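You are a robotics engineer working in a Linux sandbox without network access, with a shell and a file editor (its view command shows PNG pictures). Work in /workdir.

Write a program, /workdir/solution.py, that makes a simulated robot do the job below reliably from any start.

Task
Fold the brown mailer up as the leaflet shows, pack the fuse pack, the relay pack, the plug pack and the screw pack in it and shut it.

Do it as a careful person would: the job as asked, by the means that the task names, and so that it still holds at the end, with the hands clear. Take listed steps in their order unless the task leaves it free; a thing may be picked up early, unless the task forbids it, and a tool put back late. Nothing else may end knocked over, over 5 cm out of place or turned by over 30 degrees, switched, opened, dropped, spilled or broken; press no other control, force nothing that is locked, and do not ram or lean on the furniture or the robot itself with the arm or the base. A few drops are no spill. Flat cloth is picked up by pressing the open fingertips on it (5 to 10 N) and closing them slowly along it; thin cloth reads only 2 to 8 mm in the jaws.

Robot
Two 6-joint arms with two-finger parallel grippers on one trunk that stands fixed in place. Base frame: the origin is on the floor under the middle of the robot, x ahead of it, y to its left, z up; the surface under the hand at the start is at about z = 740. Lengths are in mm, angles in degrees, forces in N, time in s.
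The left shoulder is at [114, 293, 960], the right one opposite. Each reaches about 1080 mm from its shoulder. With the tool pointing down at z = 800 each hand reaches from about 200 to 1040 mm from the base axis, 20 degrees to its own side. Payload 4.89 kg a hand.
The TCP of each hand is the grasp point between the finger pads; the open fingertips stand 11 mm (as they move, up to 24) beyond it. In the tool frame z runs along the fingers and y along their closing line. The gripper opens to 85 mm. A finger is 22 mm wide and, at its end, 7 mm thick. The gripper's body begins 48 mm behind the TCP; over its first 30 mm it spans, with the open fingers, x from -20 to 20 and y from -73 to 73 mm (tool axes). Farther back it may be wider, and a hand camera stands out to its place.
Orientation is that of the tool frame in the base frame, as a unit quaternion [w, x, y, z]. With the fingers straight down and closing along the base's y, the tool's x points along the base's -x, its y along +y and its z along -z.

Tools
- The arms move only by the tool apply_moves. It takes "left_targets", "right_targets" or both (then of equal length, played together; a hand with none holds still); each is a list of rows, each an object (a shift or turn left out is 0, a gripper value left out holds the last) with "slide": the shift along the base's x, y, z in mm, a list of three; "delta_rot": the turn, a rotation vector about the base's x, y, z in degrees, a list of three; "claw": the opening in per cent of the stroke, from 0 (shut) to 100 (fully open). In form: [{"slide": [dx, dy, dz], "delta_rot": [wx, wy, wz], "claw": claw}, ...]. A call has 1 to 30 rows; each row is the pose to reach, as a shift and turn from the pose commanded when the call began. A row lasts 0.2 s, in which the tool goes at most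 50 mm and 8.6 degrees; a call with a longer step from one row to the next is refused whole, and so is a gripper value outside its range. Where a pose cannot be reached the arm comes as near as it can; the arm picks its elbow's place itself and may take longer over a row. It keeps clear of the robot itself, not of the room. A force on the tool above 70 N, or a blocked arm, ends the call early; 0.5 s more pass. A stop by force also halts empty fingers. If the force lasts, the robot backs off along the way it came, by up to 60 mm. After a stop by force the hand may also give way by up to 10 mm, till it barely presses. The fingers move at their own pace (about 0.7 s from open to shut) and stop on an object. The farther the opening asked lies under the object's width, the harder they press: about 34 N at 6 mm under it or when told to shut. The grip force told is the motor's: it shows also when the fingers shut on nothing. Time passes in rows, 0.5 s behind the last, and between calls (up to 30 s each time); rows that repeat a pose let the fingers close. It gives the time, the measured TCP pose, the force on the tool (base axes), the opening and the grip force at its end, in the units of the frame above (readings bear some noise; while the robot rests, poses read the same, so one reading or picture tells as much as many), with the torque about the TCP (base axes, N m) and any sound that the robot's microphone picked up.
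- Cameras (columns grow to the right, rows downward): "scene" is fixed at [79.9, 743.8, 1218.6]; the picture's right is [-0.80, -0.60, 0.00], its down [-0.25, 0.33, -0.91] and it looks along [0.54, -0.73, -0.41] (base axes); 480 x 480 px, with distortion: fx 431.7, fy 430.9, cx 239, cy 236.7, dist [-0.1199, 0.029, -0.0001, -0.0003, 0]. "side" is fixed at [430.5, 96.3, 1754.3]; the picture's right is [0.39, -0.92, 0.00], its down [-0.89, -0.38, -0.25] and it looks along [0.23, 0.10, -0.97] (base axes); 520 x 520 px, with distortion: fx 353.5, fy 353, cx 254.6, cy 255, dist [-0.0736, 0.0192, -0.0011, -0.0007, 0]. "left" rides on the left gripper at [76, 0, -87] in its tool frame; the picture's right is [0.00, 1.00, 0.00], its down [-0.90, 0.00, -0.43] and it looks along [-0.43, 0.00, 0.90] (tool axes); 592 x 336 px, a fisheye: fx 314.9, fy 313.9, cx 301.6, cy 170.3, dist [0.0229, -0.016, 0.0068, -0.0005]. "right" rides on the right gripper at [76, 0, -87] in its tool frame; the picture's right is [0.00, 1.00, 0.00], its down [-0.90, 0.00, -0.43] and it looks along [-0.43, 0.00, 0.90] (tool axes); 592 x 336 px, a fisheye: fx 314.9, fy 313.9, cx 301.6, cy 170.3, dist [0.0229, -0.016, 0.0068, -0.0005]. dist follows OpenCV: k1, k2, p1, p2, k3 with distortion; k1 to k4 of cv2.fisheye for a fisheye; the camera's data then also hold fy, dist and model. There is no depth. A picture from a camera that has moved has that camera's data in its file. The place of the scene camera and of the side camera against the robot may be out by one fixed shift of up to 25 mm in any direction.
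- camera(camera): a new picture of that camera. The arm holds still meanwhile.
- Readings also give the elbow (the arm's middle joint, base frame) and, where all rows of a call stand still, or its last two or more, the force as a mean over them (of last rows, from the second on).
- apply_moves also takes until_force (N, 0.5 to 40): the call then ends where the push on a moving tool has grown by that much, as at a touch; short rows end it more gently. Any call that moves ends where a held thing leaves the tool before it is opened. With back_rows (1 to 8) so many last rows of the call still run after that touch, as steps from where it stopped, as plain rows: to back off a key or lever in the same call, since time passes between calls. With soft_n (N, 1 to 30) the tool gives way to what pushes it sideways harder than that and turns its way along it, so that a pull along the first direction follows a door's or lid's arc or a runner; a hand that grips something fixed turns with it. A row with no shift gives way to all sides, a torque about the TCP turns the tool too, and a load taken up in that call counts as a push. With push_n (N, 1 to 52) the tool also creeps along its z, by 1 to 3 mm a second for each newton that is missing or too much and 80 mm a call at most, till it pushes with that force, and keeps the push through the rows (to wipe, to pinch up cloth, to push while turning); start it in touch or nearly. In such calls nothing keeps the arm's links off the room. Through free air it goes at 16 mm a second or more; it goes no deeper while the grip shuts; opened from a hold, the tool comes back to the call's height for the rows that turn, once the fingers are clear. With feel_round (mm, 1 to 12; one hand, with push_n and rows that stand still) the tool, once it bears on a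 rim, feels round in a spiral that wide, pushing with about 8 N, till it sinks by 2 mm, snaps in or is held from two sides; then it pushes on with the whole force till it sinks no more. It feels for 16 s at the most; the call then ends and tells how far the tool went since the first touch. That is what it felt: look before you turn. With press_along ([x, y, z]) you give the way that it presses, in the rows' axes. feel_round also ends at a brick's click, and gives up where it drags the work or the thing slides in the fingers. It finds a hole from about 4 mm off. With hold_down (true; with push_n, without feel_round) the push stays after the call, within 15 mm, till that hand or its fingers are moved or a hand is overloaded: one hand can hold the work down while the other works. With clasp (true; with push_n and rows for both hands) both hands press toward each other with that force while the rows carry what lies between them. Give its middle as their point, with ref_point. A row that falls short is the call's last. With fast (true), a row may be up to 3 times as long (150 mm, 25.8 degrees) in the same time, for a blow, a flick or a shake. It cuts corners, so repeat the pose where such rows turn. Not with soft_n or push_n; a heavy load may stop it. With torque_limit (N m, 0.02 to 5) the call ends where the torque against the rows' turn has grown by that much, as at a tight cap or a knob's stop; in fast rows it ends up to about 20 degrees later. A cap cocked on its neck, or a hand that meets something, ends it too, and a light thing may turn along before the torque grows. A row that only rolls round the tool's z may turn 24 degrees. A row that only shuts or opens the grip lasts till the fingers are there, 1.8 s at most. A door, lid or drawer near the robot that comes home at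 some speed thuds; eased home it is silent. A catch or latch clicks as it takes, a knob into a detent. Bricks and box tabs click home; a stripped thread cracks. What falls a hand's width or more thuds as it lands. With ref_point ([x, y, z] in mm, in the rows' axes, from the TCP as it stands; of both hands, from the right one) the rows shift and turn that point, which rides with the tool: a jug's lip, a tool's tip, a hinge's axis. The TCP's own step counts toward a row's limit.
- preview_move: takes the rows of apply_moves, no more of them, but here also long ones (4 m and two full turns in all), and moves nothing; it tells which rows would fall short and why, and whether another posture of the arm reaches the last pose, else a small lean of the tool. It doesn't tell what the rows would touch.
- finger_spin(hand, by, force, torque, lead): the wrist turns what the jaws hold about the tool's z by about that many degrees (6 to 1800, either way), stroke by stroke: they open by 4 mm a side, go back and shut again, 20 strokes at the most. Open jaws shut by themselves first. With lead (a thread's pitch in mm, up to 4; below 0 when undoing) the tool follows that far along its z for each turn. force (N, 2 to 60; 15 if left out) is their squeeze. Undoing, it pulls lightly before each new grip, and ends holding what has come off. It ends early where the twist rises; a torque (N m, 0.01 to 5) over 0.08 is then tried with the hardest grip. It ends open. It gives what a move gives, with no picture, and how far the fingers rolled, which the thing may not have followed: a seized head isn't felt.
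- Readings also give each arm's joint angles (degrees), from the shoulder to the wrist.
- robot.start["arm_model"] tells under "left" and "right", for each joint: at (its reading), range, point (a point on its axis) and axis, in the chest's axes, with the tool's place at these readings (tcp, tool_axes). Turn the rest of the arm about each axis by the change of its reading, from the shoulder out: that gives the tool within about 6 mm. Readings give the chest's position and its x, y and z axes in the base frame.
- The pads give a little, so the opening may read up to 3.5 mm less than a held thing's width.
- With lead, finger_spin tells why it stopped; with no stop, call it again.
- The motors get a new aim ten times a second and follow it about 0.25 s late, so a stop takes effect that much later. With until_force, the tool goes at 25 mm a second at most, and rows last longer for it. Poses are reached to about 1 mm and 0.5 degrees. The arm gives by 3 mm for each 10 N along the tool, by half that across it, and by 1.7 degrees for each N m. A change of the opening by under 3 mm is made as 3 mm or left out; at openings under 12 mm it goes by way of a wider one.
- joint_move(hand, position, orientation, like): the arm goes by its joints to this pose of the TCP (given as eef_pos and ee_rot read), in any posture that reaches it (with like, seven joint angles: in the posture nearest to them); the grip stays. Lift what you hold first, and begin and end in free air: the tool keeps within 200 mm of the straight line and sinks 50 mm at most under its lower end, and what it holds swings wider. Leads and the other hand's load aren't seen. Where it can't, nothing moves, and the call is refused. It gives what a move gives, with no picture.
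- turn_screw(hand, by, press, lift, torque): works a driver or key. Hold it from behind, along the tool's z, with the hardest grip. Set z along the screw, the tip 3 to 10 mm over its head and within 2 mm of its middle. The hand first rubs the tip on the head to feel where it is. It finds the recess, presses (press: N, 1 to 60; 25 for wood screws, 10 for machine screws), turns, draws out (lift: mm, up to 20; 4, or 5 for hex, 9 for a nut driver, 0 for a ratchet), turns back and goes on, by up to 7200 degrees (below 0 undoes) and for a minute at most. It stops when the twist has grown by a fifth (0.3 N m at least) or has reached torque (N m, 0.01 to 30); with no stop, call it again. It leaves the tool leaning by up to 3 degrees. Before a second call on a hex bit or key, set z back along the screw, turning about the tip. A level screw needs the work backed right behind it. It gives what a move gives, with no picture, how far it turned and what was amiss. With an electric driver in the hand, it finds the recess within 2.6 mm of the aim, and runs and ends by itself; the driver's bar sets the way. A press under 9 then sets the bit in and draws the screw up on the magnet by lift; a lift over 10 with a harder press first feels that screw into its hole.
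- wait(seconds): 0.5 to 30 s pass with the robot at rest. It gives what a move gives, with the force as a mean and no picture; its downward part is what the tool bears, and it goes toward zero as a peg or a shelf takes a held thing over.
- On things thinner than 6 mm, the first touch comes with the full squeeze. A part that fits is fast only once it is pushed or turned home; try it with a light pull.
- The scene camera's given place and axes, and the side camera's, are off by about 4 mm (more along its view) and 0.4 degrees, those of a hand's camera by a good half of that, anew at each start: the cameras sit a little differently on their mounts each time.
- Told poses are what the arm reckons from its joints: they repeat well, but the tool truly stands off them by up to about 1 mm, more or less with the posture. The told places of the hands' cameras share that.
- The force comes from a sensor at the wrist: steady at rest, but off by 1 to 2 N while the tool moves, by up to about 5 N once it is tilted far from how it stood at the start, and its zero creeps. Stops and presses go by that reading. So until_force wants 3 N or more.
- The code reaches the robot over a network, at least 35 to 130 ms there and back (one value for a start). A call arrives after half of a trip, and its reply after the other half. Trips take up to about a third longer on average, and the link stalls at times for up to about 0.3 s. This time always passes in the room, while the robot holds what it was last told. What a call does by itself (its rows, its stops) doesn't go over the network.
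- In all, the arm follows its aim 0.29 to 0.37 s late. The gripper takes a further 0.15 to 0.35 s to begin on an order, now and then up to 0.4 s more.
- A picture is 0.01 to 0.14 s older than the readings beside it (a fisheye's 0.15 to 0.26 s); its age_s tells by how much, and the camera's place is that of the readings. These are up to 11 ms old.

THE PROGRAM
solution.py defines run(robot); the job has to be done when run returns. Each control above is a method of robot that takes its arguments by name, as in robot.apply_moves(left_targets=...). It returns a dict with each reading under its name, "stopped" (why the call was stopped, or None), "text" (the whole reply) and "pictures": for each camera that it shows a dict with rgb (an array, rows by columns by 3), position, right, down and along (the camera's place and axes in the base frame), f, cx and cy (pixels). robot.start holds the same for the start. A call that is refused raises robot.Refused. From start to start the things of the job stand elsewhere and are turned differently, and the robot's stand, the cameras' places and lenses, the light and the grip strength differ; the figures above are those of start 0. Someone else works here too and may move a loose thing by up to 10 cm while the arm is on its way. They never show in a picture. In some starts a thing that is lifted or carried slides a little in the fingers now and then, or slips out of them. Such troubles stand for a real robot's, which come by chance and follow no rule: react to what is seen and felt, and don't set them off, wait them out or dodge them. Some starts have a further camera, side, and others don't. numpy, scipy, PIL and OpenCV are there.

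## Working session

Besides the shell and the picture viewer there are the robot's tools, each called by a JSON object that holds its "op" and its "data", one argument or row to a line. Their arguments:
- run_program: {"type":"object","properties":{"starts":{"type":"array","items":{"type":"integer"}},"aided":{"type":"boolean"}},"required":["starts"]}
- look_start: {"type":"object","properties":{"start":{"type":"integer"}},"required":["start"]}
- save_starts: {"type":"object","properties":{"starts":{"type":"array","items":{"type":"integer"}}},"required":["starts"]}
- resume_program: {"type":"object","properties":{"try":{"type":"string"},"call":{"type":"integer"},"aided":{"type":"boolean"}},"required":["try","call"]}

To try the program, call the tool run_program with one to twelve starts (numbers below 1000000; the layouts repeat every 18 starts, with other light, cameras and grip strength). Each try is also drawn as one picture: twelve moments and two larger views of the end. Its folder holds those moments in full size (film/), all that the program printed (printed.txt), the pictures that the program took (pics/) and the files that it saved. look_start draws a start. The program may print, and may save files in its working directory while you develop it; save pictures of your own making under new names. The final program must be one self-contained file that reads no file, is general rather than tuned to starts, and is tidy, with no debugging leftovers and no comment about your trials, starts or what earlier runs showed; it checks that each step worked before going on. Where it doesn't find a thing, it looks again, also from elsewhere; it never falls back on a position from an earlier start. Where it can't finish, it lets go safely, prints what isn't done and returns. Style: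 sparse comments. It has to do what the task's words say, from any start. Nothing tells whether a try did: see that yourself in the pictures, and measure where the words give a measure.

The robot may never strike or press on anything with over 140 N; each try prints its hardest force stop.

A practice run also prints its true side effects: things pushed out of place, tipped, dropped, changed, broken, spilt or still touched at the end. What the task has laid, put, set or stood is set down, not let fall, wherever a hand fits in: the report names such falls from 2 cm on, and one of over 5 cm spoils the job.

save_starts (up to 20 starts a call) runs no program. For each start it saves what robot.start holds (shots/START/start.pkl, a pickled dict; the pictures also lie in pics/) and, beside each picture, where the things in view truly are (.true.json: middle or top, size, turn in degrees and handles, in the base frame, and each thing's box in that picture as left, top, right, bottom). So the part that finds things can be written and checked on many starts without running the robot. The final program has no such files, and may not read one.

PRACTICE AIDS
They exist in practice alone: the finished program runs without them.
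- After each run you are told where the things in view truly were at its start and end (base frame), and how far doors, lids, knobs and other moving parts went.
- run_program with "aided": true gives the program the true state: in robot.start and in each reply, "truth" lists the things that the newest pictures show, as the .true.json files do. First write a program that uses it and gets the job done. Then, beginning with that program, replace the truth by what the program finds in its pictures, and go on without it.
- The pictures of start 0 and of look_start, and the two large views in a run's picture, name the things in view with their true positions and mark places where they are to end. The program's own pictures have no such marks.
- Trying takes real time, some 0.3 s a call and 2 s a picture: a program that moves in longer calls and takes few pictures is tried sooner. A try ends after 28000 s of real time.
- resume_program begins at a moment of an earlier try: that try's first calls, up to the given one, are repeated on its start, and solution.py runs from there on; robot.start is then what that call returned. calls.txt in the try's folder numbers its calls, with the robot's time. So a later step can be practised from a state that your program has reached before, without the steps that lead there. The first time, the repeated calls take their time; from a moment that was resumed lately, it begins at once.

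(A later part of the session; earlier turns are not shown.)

```bash
cd /workdir && ls && ls dev && wc -l dev/*.py && cat dev/base.py dev/model.py
```

```text
dev
dev_old
pics
runs
shots
solution.py
start0
L
a.png
b.png
base.py
cam.py
chk.py
col.py
dbg.py
e1.py
e2.py
e3.py
e4.py
e5.py
e6.py
e7.py
e8.py
fold.py
fold2.py
geo.py
job.py
m0.png
m1.png
mk.sh
mock.py
model.py
mont.py
o012.png
o016.png
o1.py
o2.py
o3.py
o4.py
o5.py
o6.py
off.sh
paths.py
see.py
seq.py
summ.py
t1.py
tv.py
   168 dev/base.py
    23 dev/cam.py
     5 dev/chk.py
    29 dev/col.py
    51 dev/dbg.py
    27 dev/e1.py
    15 dev/e2.py
     7 dev/e3.py
     2 dev/e4.py
     8 dev/e5.py
    24 dev/e6.py
     7 dev/e7.py
    16 dev/e8.py
   268 dev/fold.py
   274 dev/fold2.py
    91 dev/geo.py
   233 dev/job.py
    51 dev/mock.py
    52 dev/model.py
    11 dev/mont.py
    19 dev/o1.py
    19 dev/o2.py
    18 dev/o3.py
    14 dev/o4.py
    20 dev/o5.py
    21 dev/o6.py
   154 dev/paths.py
   240 dev/see.py
    16 dev/seq.py
     9 dev/summ.py
    14 dev/t1.py
    25 dev/tv.py
  1931 total
"""Fold a roll-end mailer from its flat blank, pack four packs in it and shut it. Units: mm, degrees, N."""
import re

import cv2
import numpy as np
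from scipy.optimize import least_squares
from scipy.spatial.transform import Rotation

HANDS = ('left', 'right')
HAND = {-1: 'left', 1: 'right'}
SIDE = {-1: 'L', 1: 'R'}
STROKE = 85.2
TABLE_GUESS = 740


class Stuck(Exception):
    """A step cannot be done."""


class Blocked(Stuck):
    """A move was stopped or fell short."""


class Slipped(Stuck):
    """A carried thing left the fingers."""


def V(*a):
    return np.array(a, float)


def unit(v):
    return np.asarray(v, float) / np.linalg.norm(v)


def sin(a):
    return np.sin(np.radians(a))


def cos(a):
    return np.cos(np.radians(a))


def wrap(a, period=360):
    return (a + period / 2) % period - period / 2


def steps(a, b, most):
    return np.linspace(a, b, int(np.ceil(abs(b - a) / most)) + 1)


def turned(vector):
    return Rotation.from_rotvec(np.radians(vector)).as_matrix()


def turn_of(R):
    return np.degrees(Rotation.from_matrix(R).as_rotvec())


def Rx(a):
    return turned((a, 0, 0))


def Ry(a):
    return turned((0, a, 0))


def Rz(a):
    return turned((0, 0, a))


UP = V(0, 0, 1)
DOWN = np.diag([-1., 1., -1.])


def tip_len(gap):
    """How far the fingertips stand beyond the TCP."""
    return np.sqrt(57.5 ** 2 - (37 - (STROKE - min(gap, STROKE)) / 2) ** 2) - 33


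class Frame:
    def __init__(self, origin, yaw):
        self.o, self.yaw, self.M = np.array(origin, float), yaw, Rz(yaw)

    def P(self, *p):
        return self.o + self.M @ np.ravel(p)

    def inv(self, p):
        return (p - self.o) @ self.M


class Arms:
    """Moves both hands through absolute poses, each a (place, rotation, gap); None keeps a part as it is."""

    def __init__(self, robot):
        self.robot, self.last = robot, robot.start
        self.p, self.R = {}, {}
        self.heard = ''
        for h in HANDS:
            self.sync(h)

    def sync(self, h):
        self.p[h], self.R[h] = self.pos(h), self.rot(h)

    def pos(self, h):
        return V(*self.last[h + '_eef_pos'])

    def rot(self, h):
        return Rotation.from_quat(np.roll(self.last[h + '_ee_rot'], -1)).as_matrix()

    def gap(self, h):
        return self.last[h + '_finger_gap']

    def force(self, h):
        return V(*self.last[h + '_contact_force'])

    def tips(self, h):
        return self.pos(h) + self.rot(h)[:, 2] * tip_len(self.gap(h))

    def rows(self, ways, step, hold):
        now = {h: (self.p[h], self.R[h]) for h in ways}
        rows = {h: [] for h in ways}
        for i in range(max(map(len, ways.values()))):
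            legs = {}
            for h, way in ways.items():
                p, R, gap = way[min(i, len(way) - 1)]
                p0, R0 = now[h]
                now[h] = (p0 if p is None else p, R0 if R is None else R)
                legs[h] = (p0, R0, now[h][0] - p0, turn_of(now[h][1] @ R0.T), gap)
            n = max(1, *(int(np.ceil(max(np.linalg.norm(d) / step, np.linalg.norm(w) / 8) - 1e-6)) for _, _, d, w, _ in legs.values()))
            for h, (p0, R0, d, w, gap) in legs.items():
                rows[h] += [(p0 + d * k / n, turned(w * k / n) @ R0, gap) for k in range(1, n + 1)]
        return {h: r + r[-1:] * hold for h, r in rows.items()}

    def row(self, h, p, R, gap):
        row = {'slide': (p - self.p[h]).tolist(), 'delta_rot': turn_of(R @ self.R[h].T).tolist()}
        if gap is not None:
            row['claw'] = float(np.clip(gap / STROKE * 100, 0, 100))
        return row

    def move(self, ways, step=40, hold=0, carrying=False, **options):
        """Play the hands' lists of poses together. Tells whether a touch that was asked for ended the move."""
        rows = self.rows(ways, step, hold)
        for k in range(0, len(next(iter(rows.values()))), 30):
            part = {h: r[k:k + 30] for h, r in rows.items()}
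            self.last = self.robot.apply_moves(**{h + '_targets': [self.row(h, *pose) for pose in part[h]] for h in part}, **options)
            self.heard += ' '.join(re.findall('heard:.*', self.last['text']))
            stopped = self.last['stopped']
            for h in part:
                self.p[h], self.R[h] = part[h][-1][:2]
                if stopped or 'push_n' in options:
                    self.sync(h)
            if stopped and 'held thing left' in stopped:
                if carrying:
                    raise Slipped('a pack slipped out of the fingers')
                done = k + int(re.search(r'row (\d+)', stopped).group(1)) - 1
                return self.move({h: r[done:] for h, r in rows.items()}, 48, **options)
            if stopped and 'until_force' in options:
                return True
            if stopped or any(np.linalg.norm(self.pos(h) - self.p[h]) > 22 for h in part):
                raise Blocked(stopped or 'a hand fell short of its aim')
        return False

    def follow(self, h, way, **options):
        return self.move({h: way}, **options)

    def go(self, h, p=None, R=None, gap=None, **options):
        return self.move({h: [(p, R, gap)]}, **options)

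# The blank, in its own frame: u along the floor, v toward the lid, z up from the table.
CARD = 2.6
MID = CARD / 2
SIDE_U, WALL_V, EAR_U, WING_U = 93.2, 54.0, 89.6, 82.0
HEIGHT, LID_LEN, FLAP_LEN = 59.1, 104.8, 54.0
TOP_U, INNER_U, END_U, TAB_U = 152.5, 159.2, 216.3, 218.9
LID_V = WALL_V + HEIGHT
FLAP_V = LID_V + LID_LEN

def _mirror(half):
    return half + [(-u, v) for u, v in half[::-1]]

def _die_line():
    """name: (parent, point on the crease, crease axis, outline)"""
    d = {'floor': (None, None, None, _mirror([(SIDE_U, -WALL_V), (SIDE_U, WALL_V)])),
         'front': ('floor', (0, -WALL_V), (-1, 0), _mirror([(3.8, -103.6), (7.2, -105.8), (9.5, -109.2), (10.3, -LID_V), (EAR_U, -LID_V), (EAR_U, -WALL_V)])),
         'back': ('floor', (0, WALL_V), (1, 0), _mirror([(EAR_U, WALL_V), (EAR_U, LID_V)])),
         'lid': ('back', (0, LID_V), (1, 0), _mirror([(WING_U, LID_V), (WING_U, FLAP_V)])),
         'flap': ('lid', (0, FLAP_V), (1, 0), _mirror([(77.5, FLAP_V), (77.5, 252), (76, 259.5), (71.5, 266), (65, 270.5), (57.5, 272)]))}
    ear = [(EAR_U, 56.5), (135.3, 56.5), (139.7, 60), (139.7, 96), (114, 110), (EAR_U, 111.5)]
    wing = [(WING_U, 115.5), (90, 116.5), (99.8, 121.5), (109.5, 129.6), (119.4, 140.5), (126.4, 150.3), (132, 161), (132, 195), (WING_U, 211.5)]
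    inner = [(INNER_U, 51.6), (END_U, 48.5), (END_U, 38), (TAB_U, 37), (TAB_U, 20), (END_U, 19)]
    for s, k in ((-1, 'L'), (1, 'R')):
        def put(name, parent, u, outline):
            d[name + k] = (parent, (s * u, 0), (0, -s), [(s * a, b) for a, b in outline])
        put('fear', 'front', EAR_U, [(a, -b) for a, b in ear])
        put('bear', 'back', EAR_U, ear)
        put('wing', 'lid', WING_U, wing)
        put('outer', 'floor', SIDE_U, [(SIDE_U, -55), (TOP_U, -55), (TOP_U, 55), (SIDE_U, 55)])
        put('top', 'outer' + k, TOP_U, [(TOP_U, -52), (INNER_U, -52), (INNER_U, 52), (TOP_U, 52)])
        put('inner', 'top' + k, INNER_U, [(u, -v) for u, v in inner] + inner[::-1])
    return d

DIE = _die_line()

def placements(angles):
    """name: (R, t) that carry a panel from the flat blank to its folded place."""
    out = {}
    for name, (parent, point, axis, _) in DIE.items():
        if parent is None:
            out[name] = (np.eye(3), np.zeros(3))
            continue
        Rp, tp = out[parent]
        R = turned(V(*axis, 0) * angles.get(name, 0))
        c = V(*point, MID)
        out[name] = (Rp @ R, Rp @ (c - R @ c) + tp)
    return out

PACK_HEIGHT = 17
# name: length, width, range of hue
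PACKS = {'fuse': (60, 40, (-20, 16)), 'relay': (56, 36, (202, 235)), 'plug': (58, 38, (110, 158)), 'screw': (52, 34, (44, 70))}
```

```bash
cd /workdir && cat dev/paths.py dev/fold2.py
```

```text
# Hand poses in the blank's frame. UPRIGHT: fingers down, closing along u, camera toward the front wall.
UPRIGHT = np.array([[0, -1, 0], [-1, 0, 0], [0, 0, -1.]])

def lean(side=0, front=0, turn=0):
    return Rx(front) @ Ry(side) @ Rz(turn) @ UPRIGHT

def corners(gap, fingers=(-1, 1)):
    """Fingertip corners in the tool frame, from the middle of the tips."""
    h = gap / 2
    return np.array([(x * w, f * y, z) for f in fingers for x in (-1, 1) for w, y, z in ((11, h, 0), (11, h + 6.5, 0), (10, h + 12, -6))])

def against(point, normal, R, gap=0):
    """Where the middle of the tips is when they touch a plane from the side of its normal."""
    return np.asarray(point, float) - normal * (corners(gap) @ R.T @ normal).min()

def finger_on(point, normal, R, finger):
    """Where one finger's inner tip edge is when its nearest corners touch a plane at a point."""
    k = corners(0, (finger,)) @ R.T
    low = (k @ normal).min()
    near = k[k @ normal < low + 1.5].mean(0)
    return point - near + normal * (near @ normal - low)

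def at(B, tip, R, gap=0):
    return (B.P(tip) - B.M @ R[:, 2] * tip_len(gap), B.M @ R, gap)

def back_off(pose, by):
    return (pose[0] - pose[1][:, 2] * by, pose[1], pose[2])

def shifted(pose, by):
    return (pose[0] + by, pose[1], pose[2])

def above(pose, z):
    return shifted(pose, UP * max(0, z - pose[0][2]))

def press_pose(B, u, v, R, gap=0, z=CARD):
    return at(B, against((u, v, z), UP, R, gap), R, gap)

def floor_pose(B):
    """The right hand on the floor between the raised walls, leaning away from the left hand's work."""
    return press_pose(B, 26, -2, lean(20.5, 7.5, 43))

def scoop_pose(E, length, a, finger, yaw, roll, depth=0, gap=40, turn=0, x=None, front=0):
    """One finger's narrow side on the free edge of a panel that stands at angle a.
    E lies on the crease with y toward the floor; the edge meets the finger `depth` above its tip."""
    R = Rx(front) @ Rz(yaw) @ Ry(roll)
    side = finger * (gap / 2 + 6)
    x = side if x is None else x
    if a <= 90:
        edge = V(x, -length * cos(a) - MID * sin(a), length * sin(a)) - R @ V(0, 0, depth)
    else:
        r = length - depth
        edge = V(x, -r * cos(a) - MID * sin(a), r * sin(a) - MID * cos(a) + MID * min(1, (a - 90) / 20))
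    return at(E, edge - R @ V(side, 11, 0), R @ lean(turn=turn), gap)

def back_wall_pose(B, a, s=1):
    k = np.interp(a, [100, 135], [0, 1])
    r = 47
    u = s * (66 - 36 * k)
    R = Rx(np.clip(a - 90, -32, 0)) @ Ry(s * (50 - 45 * k)) @ Rx(np.interp(a, [90, 115, 150], [-19, -24, -5])) @ UPRIGHT
    n = V(0, sin(a), -cos(a))
    c = V(u, WALL_V + r * cos(a), MID + r * sin(a)) + MID * n
    k = corners(0) @ R.T
    k = k[k @ n < (k @ n).min() + 3].mean(0)
    return at(B, against(c - k + n * (k @ n), n, R), R)

def wall_pose(B, w, a, u, R, inside, r=45):
    """Shut fingertips on one face of the front (w = -1) or back wall when it stands at angle a."""
    n = V(0, w * sin(a), -cos(a)) * (-1 if inside else 1)
    return at(B, against(V(u, w * (WALL_V + r * cos(a)), MID + r * sin(a)) + MID * n, n, R), R)

def ear_pose(B, s, w, a, hinge, r, z, side, front):
    R = Rz(s * w * np.interp(a, [-55, 15], [35, 0])) @ lean(side * s, np.interp(a, [40, 100], [0, front]))
    n = V(s * sin(a), w * cos(a), 0)
    c = V(s * (hinge + r * cos(a)), w * (WALL_V - r * sin(a)), z) + MID * n
    return at(B, against(c, n, R), R)

def roll_pose(B, s, outer, bend, gap=56, v=-16):
    """The inner finger on the side's last panel, the outer finger behind the outer wall."""
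    way = lambda a: V(s * cos(a), 0, sin(a))
    a = outer + bend
    r = np.interp(bend, [160, 180], [41, 27])
    n = V(s * sin(a), 0, -cos(a))
    crease = V(s * SIDE_U, v, MID) + HEIGHT * way(outer)
    c = crease + (INNER_U - TOP_U) * way(outer + min(90, bend * .7)) + r * way(a) + MID * n
    tilt = np.interp(a, [40, 100, 180, 220, 248, 252, 270], [58, 30, 18, 0, -18, -18, 0])
    R = lean(s * tilt)
    pad = finger_on(c, n, R, s)
    if bend > 80:
        wide = (SIDE_U + MID - s * pad[0]) / cos(tilt) if tilt > 0 else (pad - crease) @ R[:, 1] * s + MID
        gap = min(gap, wide + np.interp(bend, [85, 120, 150, 165], [6, .7, .7, -1]))
    return at(B, pad - s * R[:, 1] * gap / 2, R, gap)

def lid_frame(lid):
    """Along the lid from its crease, and out of its outer face."""
    return V(0, -sin(lid), cos(lid)), V(0, cos(lid), sin(lid))

LID_HINGE = V(0, WALL_V, MID + HEIGHT)

def flap_pinch_pose(B, s, flap, gap, depth=30, u=0):
    hinge = LID_HINGE + V(u, 0, LID_LEN)
    return at(B, hinge + lid_frame(flap)[0] * (FLAP_LEN - depth), lean(0, flap, 90 * s), gap)

def corner_pose(B, s, lid, flap, u=0, r=34):
    """One fingertip on the flap, the other on the lid, both from outside."""
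    along, out = lid_frame(lid)
    hinge = LID_HINGE + V(u, 0, 0) + along * LID_LEN
    down, n = lid_frame(lid + flap)
    R = lean(0, np.interp(lid, [0, 65], [-12, 30]), 90 * s)
    pad = finger_on(hinge + down * r + n * MID, n, R, s)
    across = -s * R[:, 1]
    gap = ((hinge - pad) @ out + MID) / (across @ out) + np.interp(flap, [85, 110], [5, 0])
    return at(B, pad + across * gap / 2, R, gap)

def lid_pose(B, s, lid, gap, u=0, r=70):
    """The rear fingertip on the lid."""
    along, out = lid_frame(lid)
    R = lean(0, np.interp(lid, [65, 90], [30, 8]), 90 * s)
    pad = LID_HINGE + V(u, 0, 0) + along * r + out * MID
    return at(B, pad + s * R[:, 1] * gap / 2, R, gap)

EYE = V(76, 0, -87)

def eye_pose(target, distance, turn=0, tilt=0, gap=85):
    """The hand camera at a distance from a point that shows clear of the fingers."""
    R = Rz(turn) @ Ry(tilt) @ DOWN
    return (np.asarray(target, float) - R @ (EYE + distance * V(-sin(16), 0, cos(16))), R, gap)

def watch_pose(B, s, out=0):
    """The camera out over one side of the box, from where walls, ears and wings stand against the table."""
    return at(B, (s * (135 + out), 0, 165), lean(s * 8, 0, s * 80), 30)

NOTCH = V(122, 122, 0)

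def stretch(h, point):
    """The level way from an arm's first joint to a point."""
    return (point - (60, 420 if h == 'left' else -420, 0)) * (1, 1, 0)

def notch_pose(B, h, s, z, out=0):
    """Shut fingertips in the notch between a back ear and a wing of the flat blank; far out the hand leans to reach it."""
    tip = (NOTCH + (out, out / 5, z)) * (s, 1, 1)
    way = stretch(h, B.P(tip)) @ B.M
    tilt = np.interp(np.linalg.norm(way), [865, 1000], [0, 35])
    R = turned(np.cross(unit(way), UP) * tilt) @ lean(turn=180 * (HAND[s] != h))
    return at(B, against(tip, UP, R), R)

def pack_pose(middle, yaw, height, gap):
    """The fingers beside a pack, their tips a little over its underside; the hand leans toward its camera."""
    return at(Frame(middle - UP * height / 2, yaw - 90), (0, 0, max(6.5, height - 18)), lean(0, 13), gap)

# Pairs of views: (point ahead and out to the hand's side), distance, turn, tilt.
SURVEY = (((560, 250), 520, 0, 5), ((720, 270), 470, 75, 12), ((720, 100), 430, -75, -10))
WIDER_SURVEY = (((800, 200), 460, 0, -5), ((800, 450), 460, 0, -5), ((520, 480), 460, 0, 10))
CLOSE_SURVEY = (((50, 170), 360, 0, 0), ((50, 150), 340, 75, 34), ((50, 90), 320, -75, -12))

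STACKS = {'fuse': (-29, 0), 'relay': (-29, 1), 'plug': (29, 0), 'screw': (29, 1)}


class Folder(Bench):
    """The steps of the leaflet. A side s is -1 or 1, and each side is worked by the hand that stands there."""

    def look(self, s, *free, **expected):
        """Refit the mailer and the named creases on what one hand sees from its side."""
        self.angles.update(expected)
        views = []
        for out in (0, 70):
            self.A.follow(HAND[s], [watch_pose(self.B, s, out)])
            views += self.snap(HAND[s])
            if self.locate(views, free=[*free, *expected]):
                return
        raise Stuck('the mailer does not look as it should')

    def hold(self, s, force):
        self.A.go(HAND[s], push_n=force, hold_down=True, hold=3, press_along=[0, 0, -1])

    def let_go(self, s):
        A, h = self.A, HAND[s]
        A.sync(h)
        A.go(h, A.p[h] + UP * 28, None, A.gap(h) + 5 if A.gap(h) > 5 else None)
        A.sync(h)

    def over(self, pose, height):
        return above(pose, self.B.o[2] + height)

    def scoop(self, s, E, length, gap=40, lead=-1, roll=8):
        """Lift a free edge with one finger's corner until the other finger gets below it."""
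        A, h = self.A, HAND[s]
        first = scoop_pose(E, length, 0, lead, 5 * lead, 0, gap=gap)
        inward = E.M[:, 1]
        A.follow(h, [shifted(first, UP * 4 - inward * 6)], hold=1)
        self.touch(h, -UP, 7)
        rise = UP * (max(A.p[h][2] - first[0][2], -1.2) + .4)
        rest = A.force(h) @ inward
        for give in (2.2, 4, 6, 8):
            A.follow(h, [shifted(first, rise + inward * give)], step=5, hold=2)
            push = rest - A.force(h) @ inward
            if push > 2.5:
                break
        self.note(f'edge {rise[2]:.1f} {give} {push:.1f}')
        E = Frame(E.o + inward * (give - push / 2.7) + rise, E.yaw)
        depth = (gap + 12) * sin(roll)
        a = np.degrees(np.arcsin(depth / length))
        pose = lambda k, finger, yaw, d=0: scoop_pose(E, length - 2, a * k, finger, yaw * lead, -roll * k * lead, d, gap)
        A.follow(h, [pose(k, lead, 5) for k in (0, .25, .5, .75, 1)]
                 + [pose(1, lead, 2.5), pose(1, lead, 0), pose(1, -lead, -2, depth), pose(1, -lead, -4, depth)])
        self.note('scooped')
        return E, a, depth

    def overbend(self, s, pose, start, goal, seconds, press=0):
        """Bend a crease far past square and dwell there: it then keeps about 0.6 of the bend."""
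        way = [shifted(pose(a), -UP * press * np.interp(a, [goal - 25, goal], [0, 1])) for a in steps(start, goal, 8)[1:]]
        self.A.follow(HAND[s], way, hold=int(seconds * 5))
        self.note('overbent')

    def break_back_crease(self):
        """Hold the back wall flat and lift the floor, so that the lid's crease carries no load; then rock it back."""
        A, B = self.A, self.B
        E = Frame(B.P(0, WALL_V, 0), B.yaw)
        length = WALL_V + LID_V
        grip = press_pose(B, 0, 94, lean(-22, -36, -90))
        start = shifted(scoop_pose(E, length, 0, -1, -5, 0), -E.M[:, 1] * 6)
        A.move({'left': [self.over(grip, 120), shifted(grip, UP * 25), shifted(grip, UP)], 'right': [self.over(start, 120), self.over(start, 30)]})
        self.hold(-1, 24)
        E, a0, depth = self.scoop(1, E, length, roll=14)
        pose = lambda a: scoop_pose(E, length - 2, a, 1, 4, 14, depth)
        A.follow('right', [pose(a) for a in (*steps(a0, 45, 3)[1:], *steps(45, 111, 7)[1:])], hold=20)
        self.note('up')
        A.follow('right', [pose(a) for a in steps(111, 60, 10)[1:]])
        R = lean(-20, 0, -90)
        side = lambda a: at(B, against(V(-180, WALL_V - 54 * cos(a), CARD + 54 * sin(a)), V(0, sin(a), cos(a)), R, 60), R, 60)
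        self.let_go(-1)
        A.follow('left', [shifted(side(75), UP * 50 + B.M[:, 1] * 40)])
        A.move({'left': [side(a) for a in steps(75, 0, 6)], 'right': [pose(max(a - 15, a0 + 1)) for a in steps(75, 0, 6)]})
        A.go('right', A.p['right'] - B.M[:, 1] * 15 + UP * 5)
        self.hold(-1, 40)
        A.follow('right', [at(B, (50, -135, 90), lean(15), 30)])
        self.note('rocked')
        self.look(1, back=52)

    def set_back_wall(self):
        A, B = self.A, self.B
        pose = lambda a: back_wall_pose(B, a)
        A.follow('right', [at(B, (195, 10, 80), lean(30)), at(B, (195, 70, 55), lean(45, -20)), shifted(pose(46), B.M @ V(100, 0, 4)), pose(46)])
        self.note('entry')
        self.overbend(1, pose, 46, 160, 10, press=11)
        A.follow('right', [pose(a) for a in (*steps(160, 84, 10), 78)] + [shifted(pose(78), B.M @ d) for d in (V(8, 4, 28), V(110, 0, 32))])
        self.note('eased')
        push = lambda a: wall_pose(B, 1, a, 72, Rz(-15) @ lean(55, 15), True, 42)
        beside = shifted(push(120), B.M @ V(110, 0, 25))
        A.follow('right', [beside] + [push(a) for a in (120, 105, 98, 93, 89, 89, 110, 120)] + [beside])
        self.note('squared')
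        self.look(1, back=91, bearL=-42, bearR=-35)

    def set_front_wall(self):
        A, B = self.A, self.B
        E = Frame(B.P(-44, -WALL_V, 0), B.yaw)
        start = shifted(scoop_pose(E, HEIGHT, 0, -1, -5, 0), -E.M[:, 1] * 6)
        R = lean(-45, 12)
        grip = press_pose(B, -76, 27, R)
        self.let_go(-1)
        A.move({'left': [press_pose(B, -165, -10, R, z=30), press_pose(B, -100, 15, R, z=14), shifted(grip, UP * 8), shifted(grip, UP)],
                'right': [at(B, (90, -90, 100), lean(10), 40), self.over(start, 60), self.over(start, 30)]})
        self.hold(-1, 40)
        E, a0, depth = self.scoop(1, E, HEIGHT)
        def pose(a):
            k = np.interp(a, [40, 95], [0, 1])
            return scoop_pose(E, HEIGHT - np.interp(a, [15, 45, 90], [2, 1, 0]), a, 1, 4 * (1 - k), 8 + 4 * k, depth + 3 * k,
                              40 * (1 - k), x=26 - 10 * k, front=np.interp(a, [100, 135], [0, 13]))
        A.follow('right', [pose(a) for a in steps(a0, 95, 5)[1:]])
        self.note('up')
        self.overbend(1, pose, 95, 160, 10, press=6)
        push = lambda a: wall_pose(B, -1, a, 20, lean(15), True, 50)
        A.follow('right', [pose(a) for a in steps(160, 80, 10)] + [self.over(pose(80), 96), self.over(push(112), 96)]
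                 + [push(a) for a in (112, 100, 95, 90, 90, 100)] + [self.over(push(100), 110)])
        self.note('front done')
        self.look(1, 'back', front=89, fearL=-40, fearR=-40)

    def hold_floor(self):
        A, B = self.A, self.B
        grip = floor_pose(B)
        A.follow('right', [back_off(grip, 110), shifted(grip, UP)])
        self.hold(1, 24)
        self.let_go(-1)
        A.follow('left', [at(B, (-120, 0, 50), lean(-45, 10)), at(B, (-180, -20, 100), lean(-30))])
        self.note('held')
        self.look(-1, 'back', 'front', 'fearL', 'bearL')

    def set_ears(self, s):
        A, B, h = self.A, self.B, HAND[s]
        for w in (-1, 1):
            pose = lambda a: ear_pose(B, s, w, a, EAR_U, *((29, 11, 45, 0) if w < 0 else (30, 16, 51, 10)))
            entry = shifted(pose(-62), B.M @ V(0, 6 * w, 0))
            A.follow(h, [back_off(entry, 90), entry] + [pose(a) for a in steps(-62, 90, 12)])
            self.note('ear 90')
            self.overbend(s, pose, 90, 146, 5)
            A.follow(h, [pose(a) for a in steps(146, 70, 12)[1:]] + [back_off(pose(70), 90)])
            self.note('ear done')
        self.look(s, 'back', 'front', **{'fear' + SIDE[s]: 84, 'bear' + SIDE[s]: 84})

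    def square_walls(self, s):
        """Folding the ears pushes the walls out; leaning walls would lift the ears into the side wall's way."""
        B = self.B
        for pose in (lambda a: back_wall_pose(B, a, s), lambda a: wall_pose(B, -1, a, 66 * s, lean(45 * s, 15), False)):
            beside = shifted(pose(72), B.M @ V(110 * s, 0, 30))
            self.A.follow(HAND[s], [beside] + [pose(a) for a in (72, 80, 86, 92, 92, 72)] + [beside])
            self.note('squared')

    def raise_side(self, s):
        A, B, h = self.A, self.B, HAND[s]
        E = Frame(B.P(s * SIDE_U, 0, 0), B.yaw + 90 * s)
        length = TAB_U - 1 - SIDE_U
        start = shifted(scoop_pose(E, length, 0, s, 5 * s, 0, gap=46), -E.M[:, 1] * 6)
        A.follow(h, [self.over(start, 100), self.over(start, 50)])
        E, a0, depth = self.scoop(s, E, length, gap=46, lead=s, roll=12)
        pose = lambda a: scoop_pose(E, length - np.interp(a, [15, 45], [2, 1.5]), a, -s, -4 * s, -12 * s, depth, 46)
        A.follow(h, [pose(a) for a in steps(a0, 80, 5)[1:]], hold=15)
        self.note('side')
        away = shifted(pose(36), -E.M[:, 1] * 25)
        A.follow(h, [pose(a) for a in steps(80, 36, 12)[1:]] + [away, shifted(away, UP * 70)])
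        self.note('eased')
        self.look(s, **{'outer' + SIDE[s]: 36})

    def roll_side(self, s):
        A, B, h = self.A, self.B, HAND[s]
        pose = lambda *k: roll_pose(B, s, *k)
        entry = pose(32, 0, 0)
        A.follow(h, [self.over(back_off(entry, 75), 150), back_off(entry, 75), entry])
        self.note('entry')
        A.follow(h, [pose(*k, 0) for k in ((50, 2), (60, 5), (70, 8), (80, 11), (90, 15), (90, 30), (90, 42))])
        A.follow(h, [pose(90, 42 + gap / 5, gap) for gap in steps(0, 56, 9)[1:]], hold=2)
        self.note('opened')
        for a, b in ((52, 130), (130, 150), (150, 162), (162, 168), (168, 174), (174, 180)):
            A.follow(h, [pose(90, k) for k in steps(a, b, 10 if b < 160 else 3)[1:]], hold=1)
        self.note('bent')
        A.heard = ''
        for z in (6, 12, 18):
            A.follow(h, [shifted(pose(90, 180), -UP * z)], step=3, hold=1)
        self.note('dragged')
        top = lambda z, gap: at(B, (s * 89.5, -16, z), lean(0, 3), gap)
        A.sync(h)
        A.go(h, gap=24)
        A.follow(h, [top(74, 24)] + [top(74, 0)] * 3 + [top(65, 0)])
        self.hold(s, 22)
        self.note('seated')
        self.let_go(s)
        self.look(s, **{name + SIDE[s]: 90 for name in ('outer', 'top', 'inner')})

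    def hold_wall(self, s):
        B = self.B
        grip = press_pose(B, s * 94, -16, lean(25 * s), z=HEIGHT + CARD)
        self.A.follow(HAND[s], [shifted(grip, B.M @ V(s * 20, -10, 40)), shifted(grip, UP * 2)])
        self.hold(s, 40)
        self.note('held')

    def leave_floor(self):
        self.let_go(1)
        self.A.follow('right', [back_off(floor_pose(self.B), 110)])
        self.look(1, 'back', 'front')

    def stow(self, name):
        """Set a pack on the floor of the box or on the pack that lies there."""
        A = self.A
        u, layer = STACKS[name]
        level = CARD + layer * PACK_HEIGHT
        h = self.grasp(name)
        B, pack, s = self.B, self.packs[name], 1 if h == 'right' else -1
        held = lambda u, v, z: pack_pose(B.P(u, v, z + pack.size[2] / 2), B.yaw + 90, pack.size[2], pack.size[1])[:2] + (None,)
        self.carry(h, pack, [(A.p[h] + UP * 34, None, None), held(s * 200, -10, 34), held(s * 150, -10, 80), held(u, -4, 80), held(u, 2, 62), held(u, 2, level + 16)])
        self.note('over')
        self.set_down(h, pack.size[1])
        self.note('set down')
        A.follow(h, [held(u, 2, 62), held(u, -12, 100)])
        seen = find_pack(self.snap(h), name, B, self.angles, (level,))
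        self.note('stowed', seen)
        A.follow(h, [held(s * 200, -30, 120)])

    def set_wing(self, s):
        A, B, h = self.A, self.B, HAND[s]
        pose = lambda a: ear_pose(B, s, 1, a, WING_U, 38, 112, 58, 6)
        A.follow(h, [at(B, (s * 185, -10, 140), lean(50 * s)), back_off(pose(-25), 45)] + [pose(a) for a in steps(-25, 90, 12)])
        self.note('wing 90')
        self.overbend(s, pose, 90, 160, 8)
        A.follow(h, [pose(a) for a in steps(160, 76, 12)[1:]] + [back_off(pose(76), 60)])
        self.note('wing done')
        self.look(s, 'lid', **{'wing' + SIDE[s]: 92})

    def break_flap(self, s):
        A, B, h = self.A, self.B, HAND[s]
        pose = lambda flap, gap, depth=30: flap_pinch_pose(B, s, flap, gap, depth, 20 * s)
        A.follow(h, [at(B, (s * 150, 0, 240), lean(0, 0, 90 * s), 30), pose(0, 30, -20), pose(0, 30)])
        A.go(h, gap=0)
        self.note('pinched')
        A.follow(h, [pose(a, 0) for a in steps(0, 78, 8)[1:]], hold=15)
        self.note('bent')
        A.follow(h, [pose(a, 0) for a in steps(78, 45, 8)[1:]])
        A.go(h, gap=30)
        A.follow(h, [pose(45, 30, -15), at(B, (s * 135, -20, 225), lean(0, 10, 90 * s), 30)])
        self.note('flap done')
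        self.look(s, 'lid', flap=42)

    def shut_lid(self, s):
        A, B, h = self.A, self.B, HAND[s]
        u = 10 * s
        pose = lambda *k: corner_pose(B, s, *k, u)
        entry = pose(0, 35)
        A.follow(h, [at(B, (s * 135, 0, 235), lean(0, 10, 90 * s), entry[2]), at(B, (u, 0, 235), lean(0, 10, 90 * s), entry[2]), shifted(entry, UP * 25), entry])
        self.note('entry')
        for a, b in ((35, 75), (75, 112)):
            A.follow(h, [pose(0, f) for f in steps(a, b, 7)[1:]], hold=2)
        self.note('flap in')
        for a, b in ((0, 25), (25, 50), (50, 65)):
            A.follow(h, [pose(t, 112) for t in steps(a, b, 6)[1:]], hold=1)
            self.note(f'lid {b}')
        A.follow(h, [lid_pose(B, s, 65 + 3 * k, 41 + 25 * k, u) for k in steps(0, 1, .2)[1:]], hold=1)
        A.follow(h, [lid_pose(B, s, t, 66, u, np.interp(t, [68, 90], [70, 80])) for t in steps(68, 91, 4)[1:]], hold=10)
        self.note('down')
        A.follow(h, [shifted(lid_pose(B, s, 90, 66, u, 80), UP * z) for z in (3, 8, 15, 25, 40, 70)])
        self.note('lifted')
        self.look(s, lid=90, flap=90)

    def plan(self):
        def release(s):
            self.let_go(s)
            self.look(s)
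        return [self.break_back_crease, self.set_back_wall, self.set_front_wall, lambda: self.set_ears(1), self.hold_floor, lambda: self.set_ears(-1), lambda: self.square_walls(-1),
                lambda: self.raise_side(-1), lambda: self.roll_side(-1), lambda: self.hold_wall(-1), self.leave_floor, lambda: self.raise_side(1), lambda: self.roll_side(1),
                lambda: release(-1), lambda: self.stand_by(*HANDS), *[lambda n=n: self.stow(n) for n in PACKS], lambda: self.look(-1), lambda: self.hold_wall(-1), lambda: self.look(1), lambda: self.set_wing(1),
                lambda: self.hold_wall(1), lambda: release(-1), lambda: self.set_wing(-1), lambda: self.break_flap(-1), lambda: self.shut_lid(-1), lambda: release(1), lambda: self.stand_by(*HANDS)]
```

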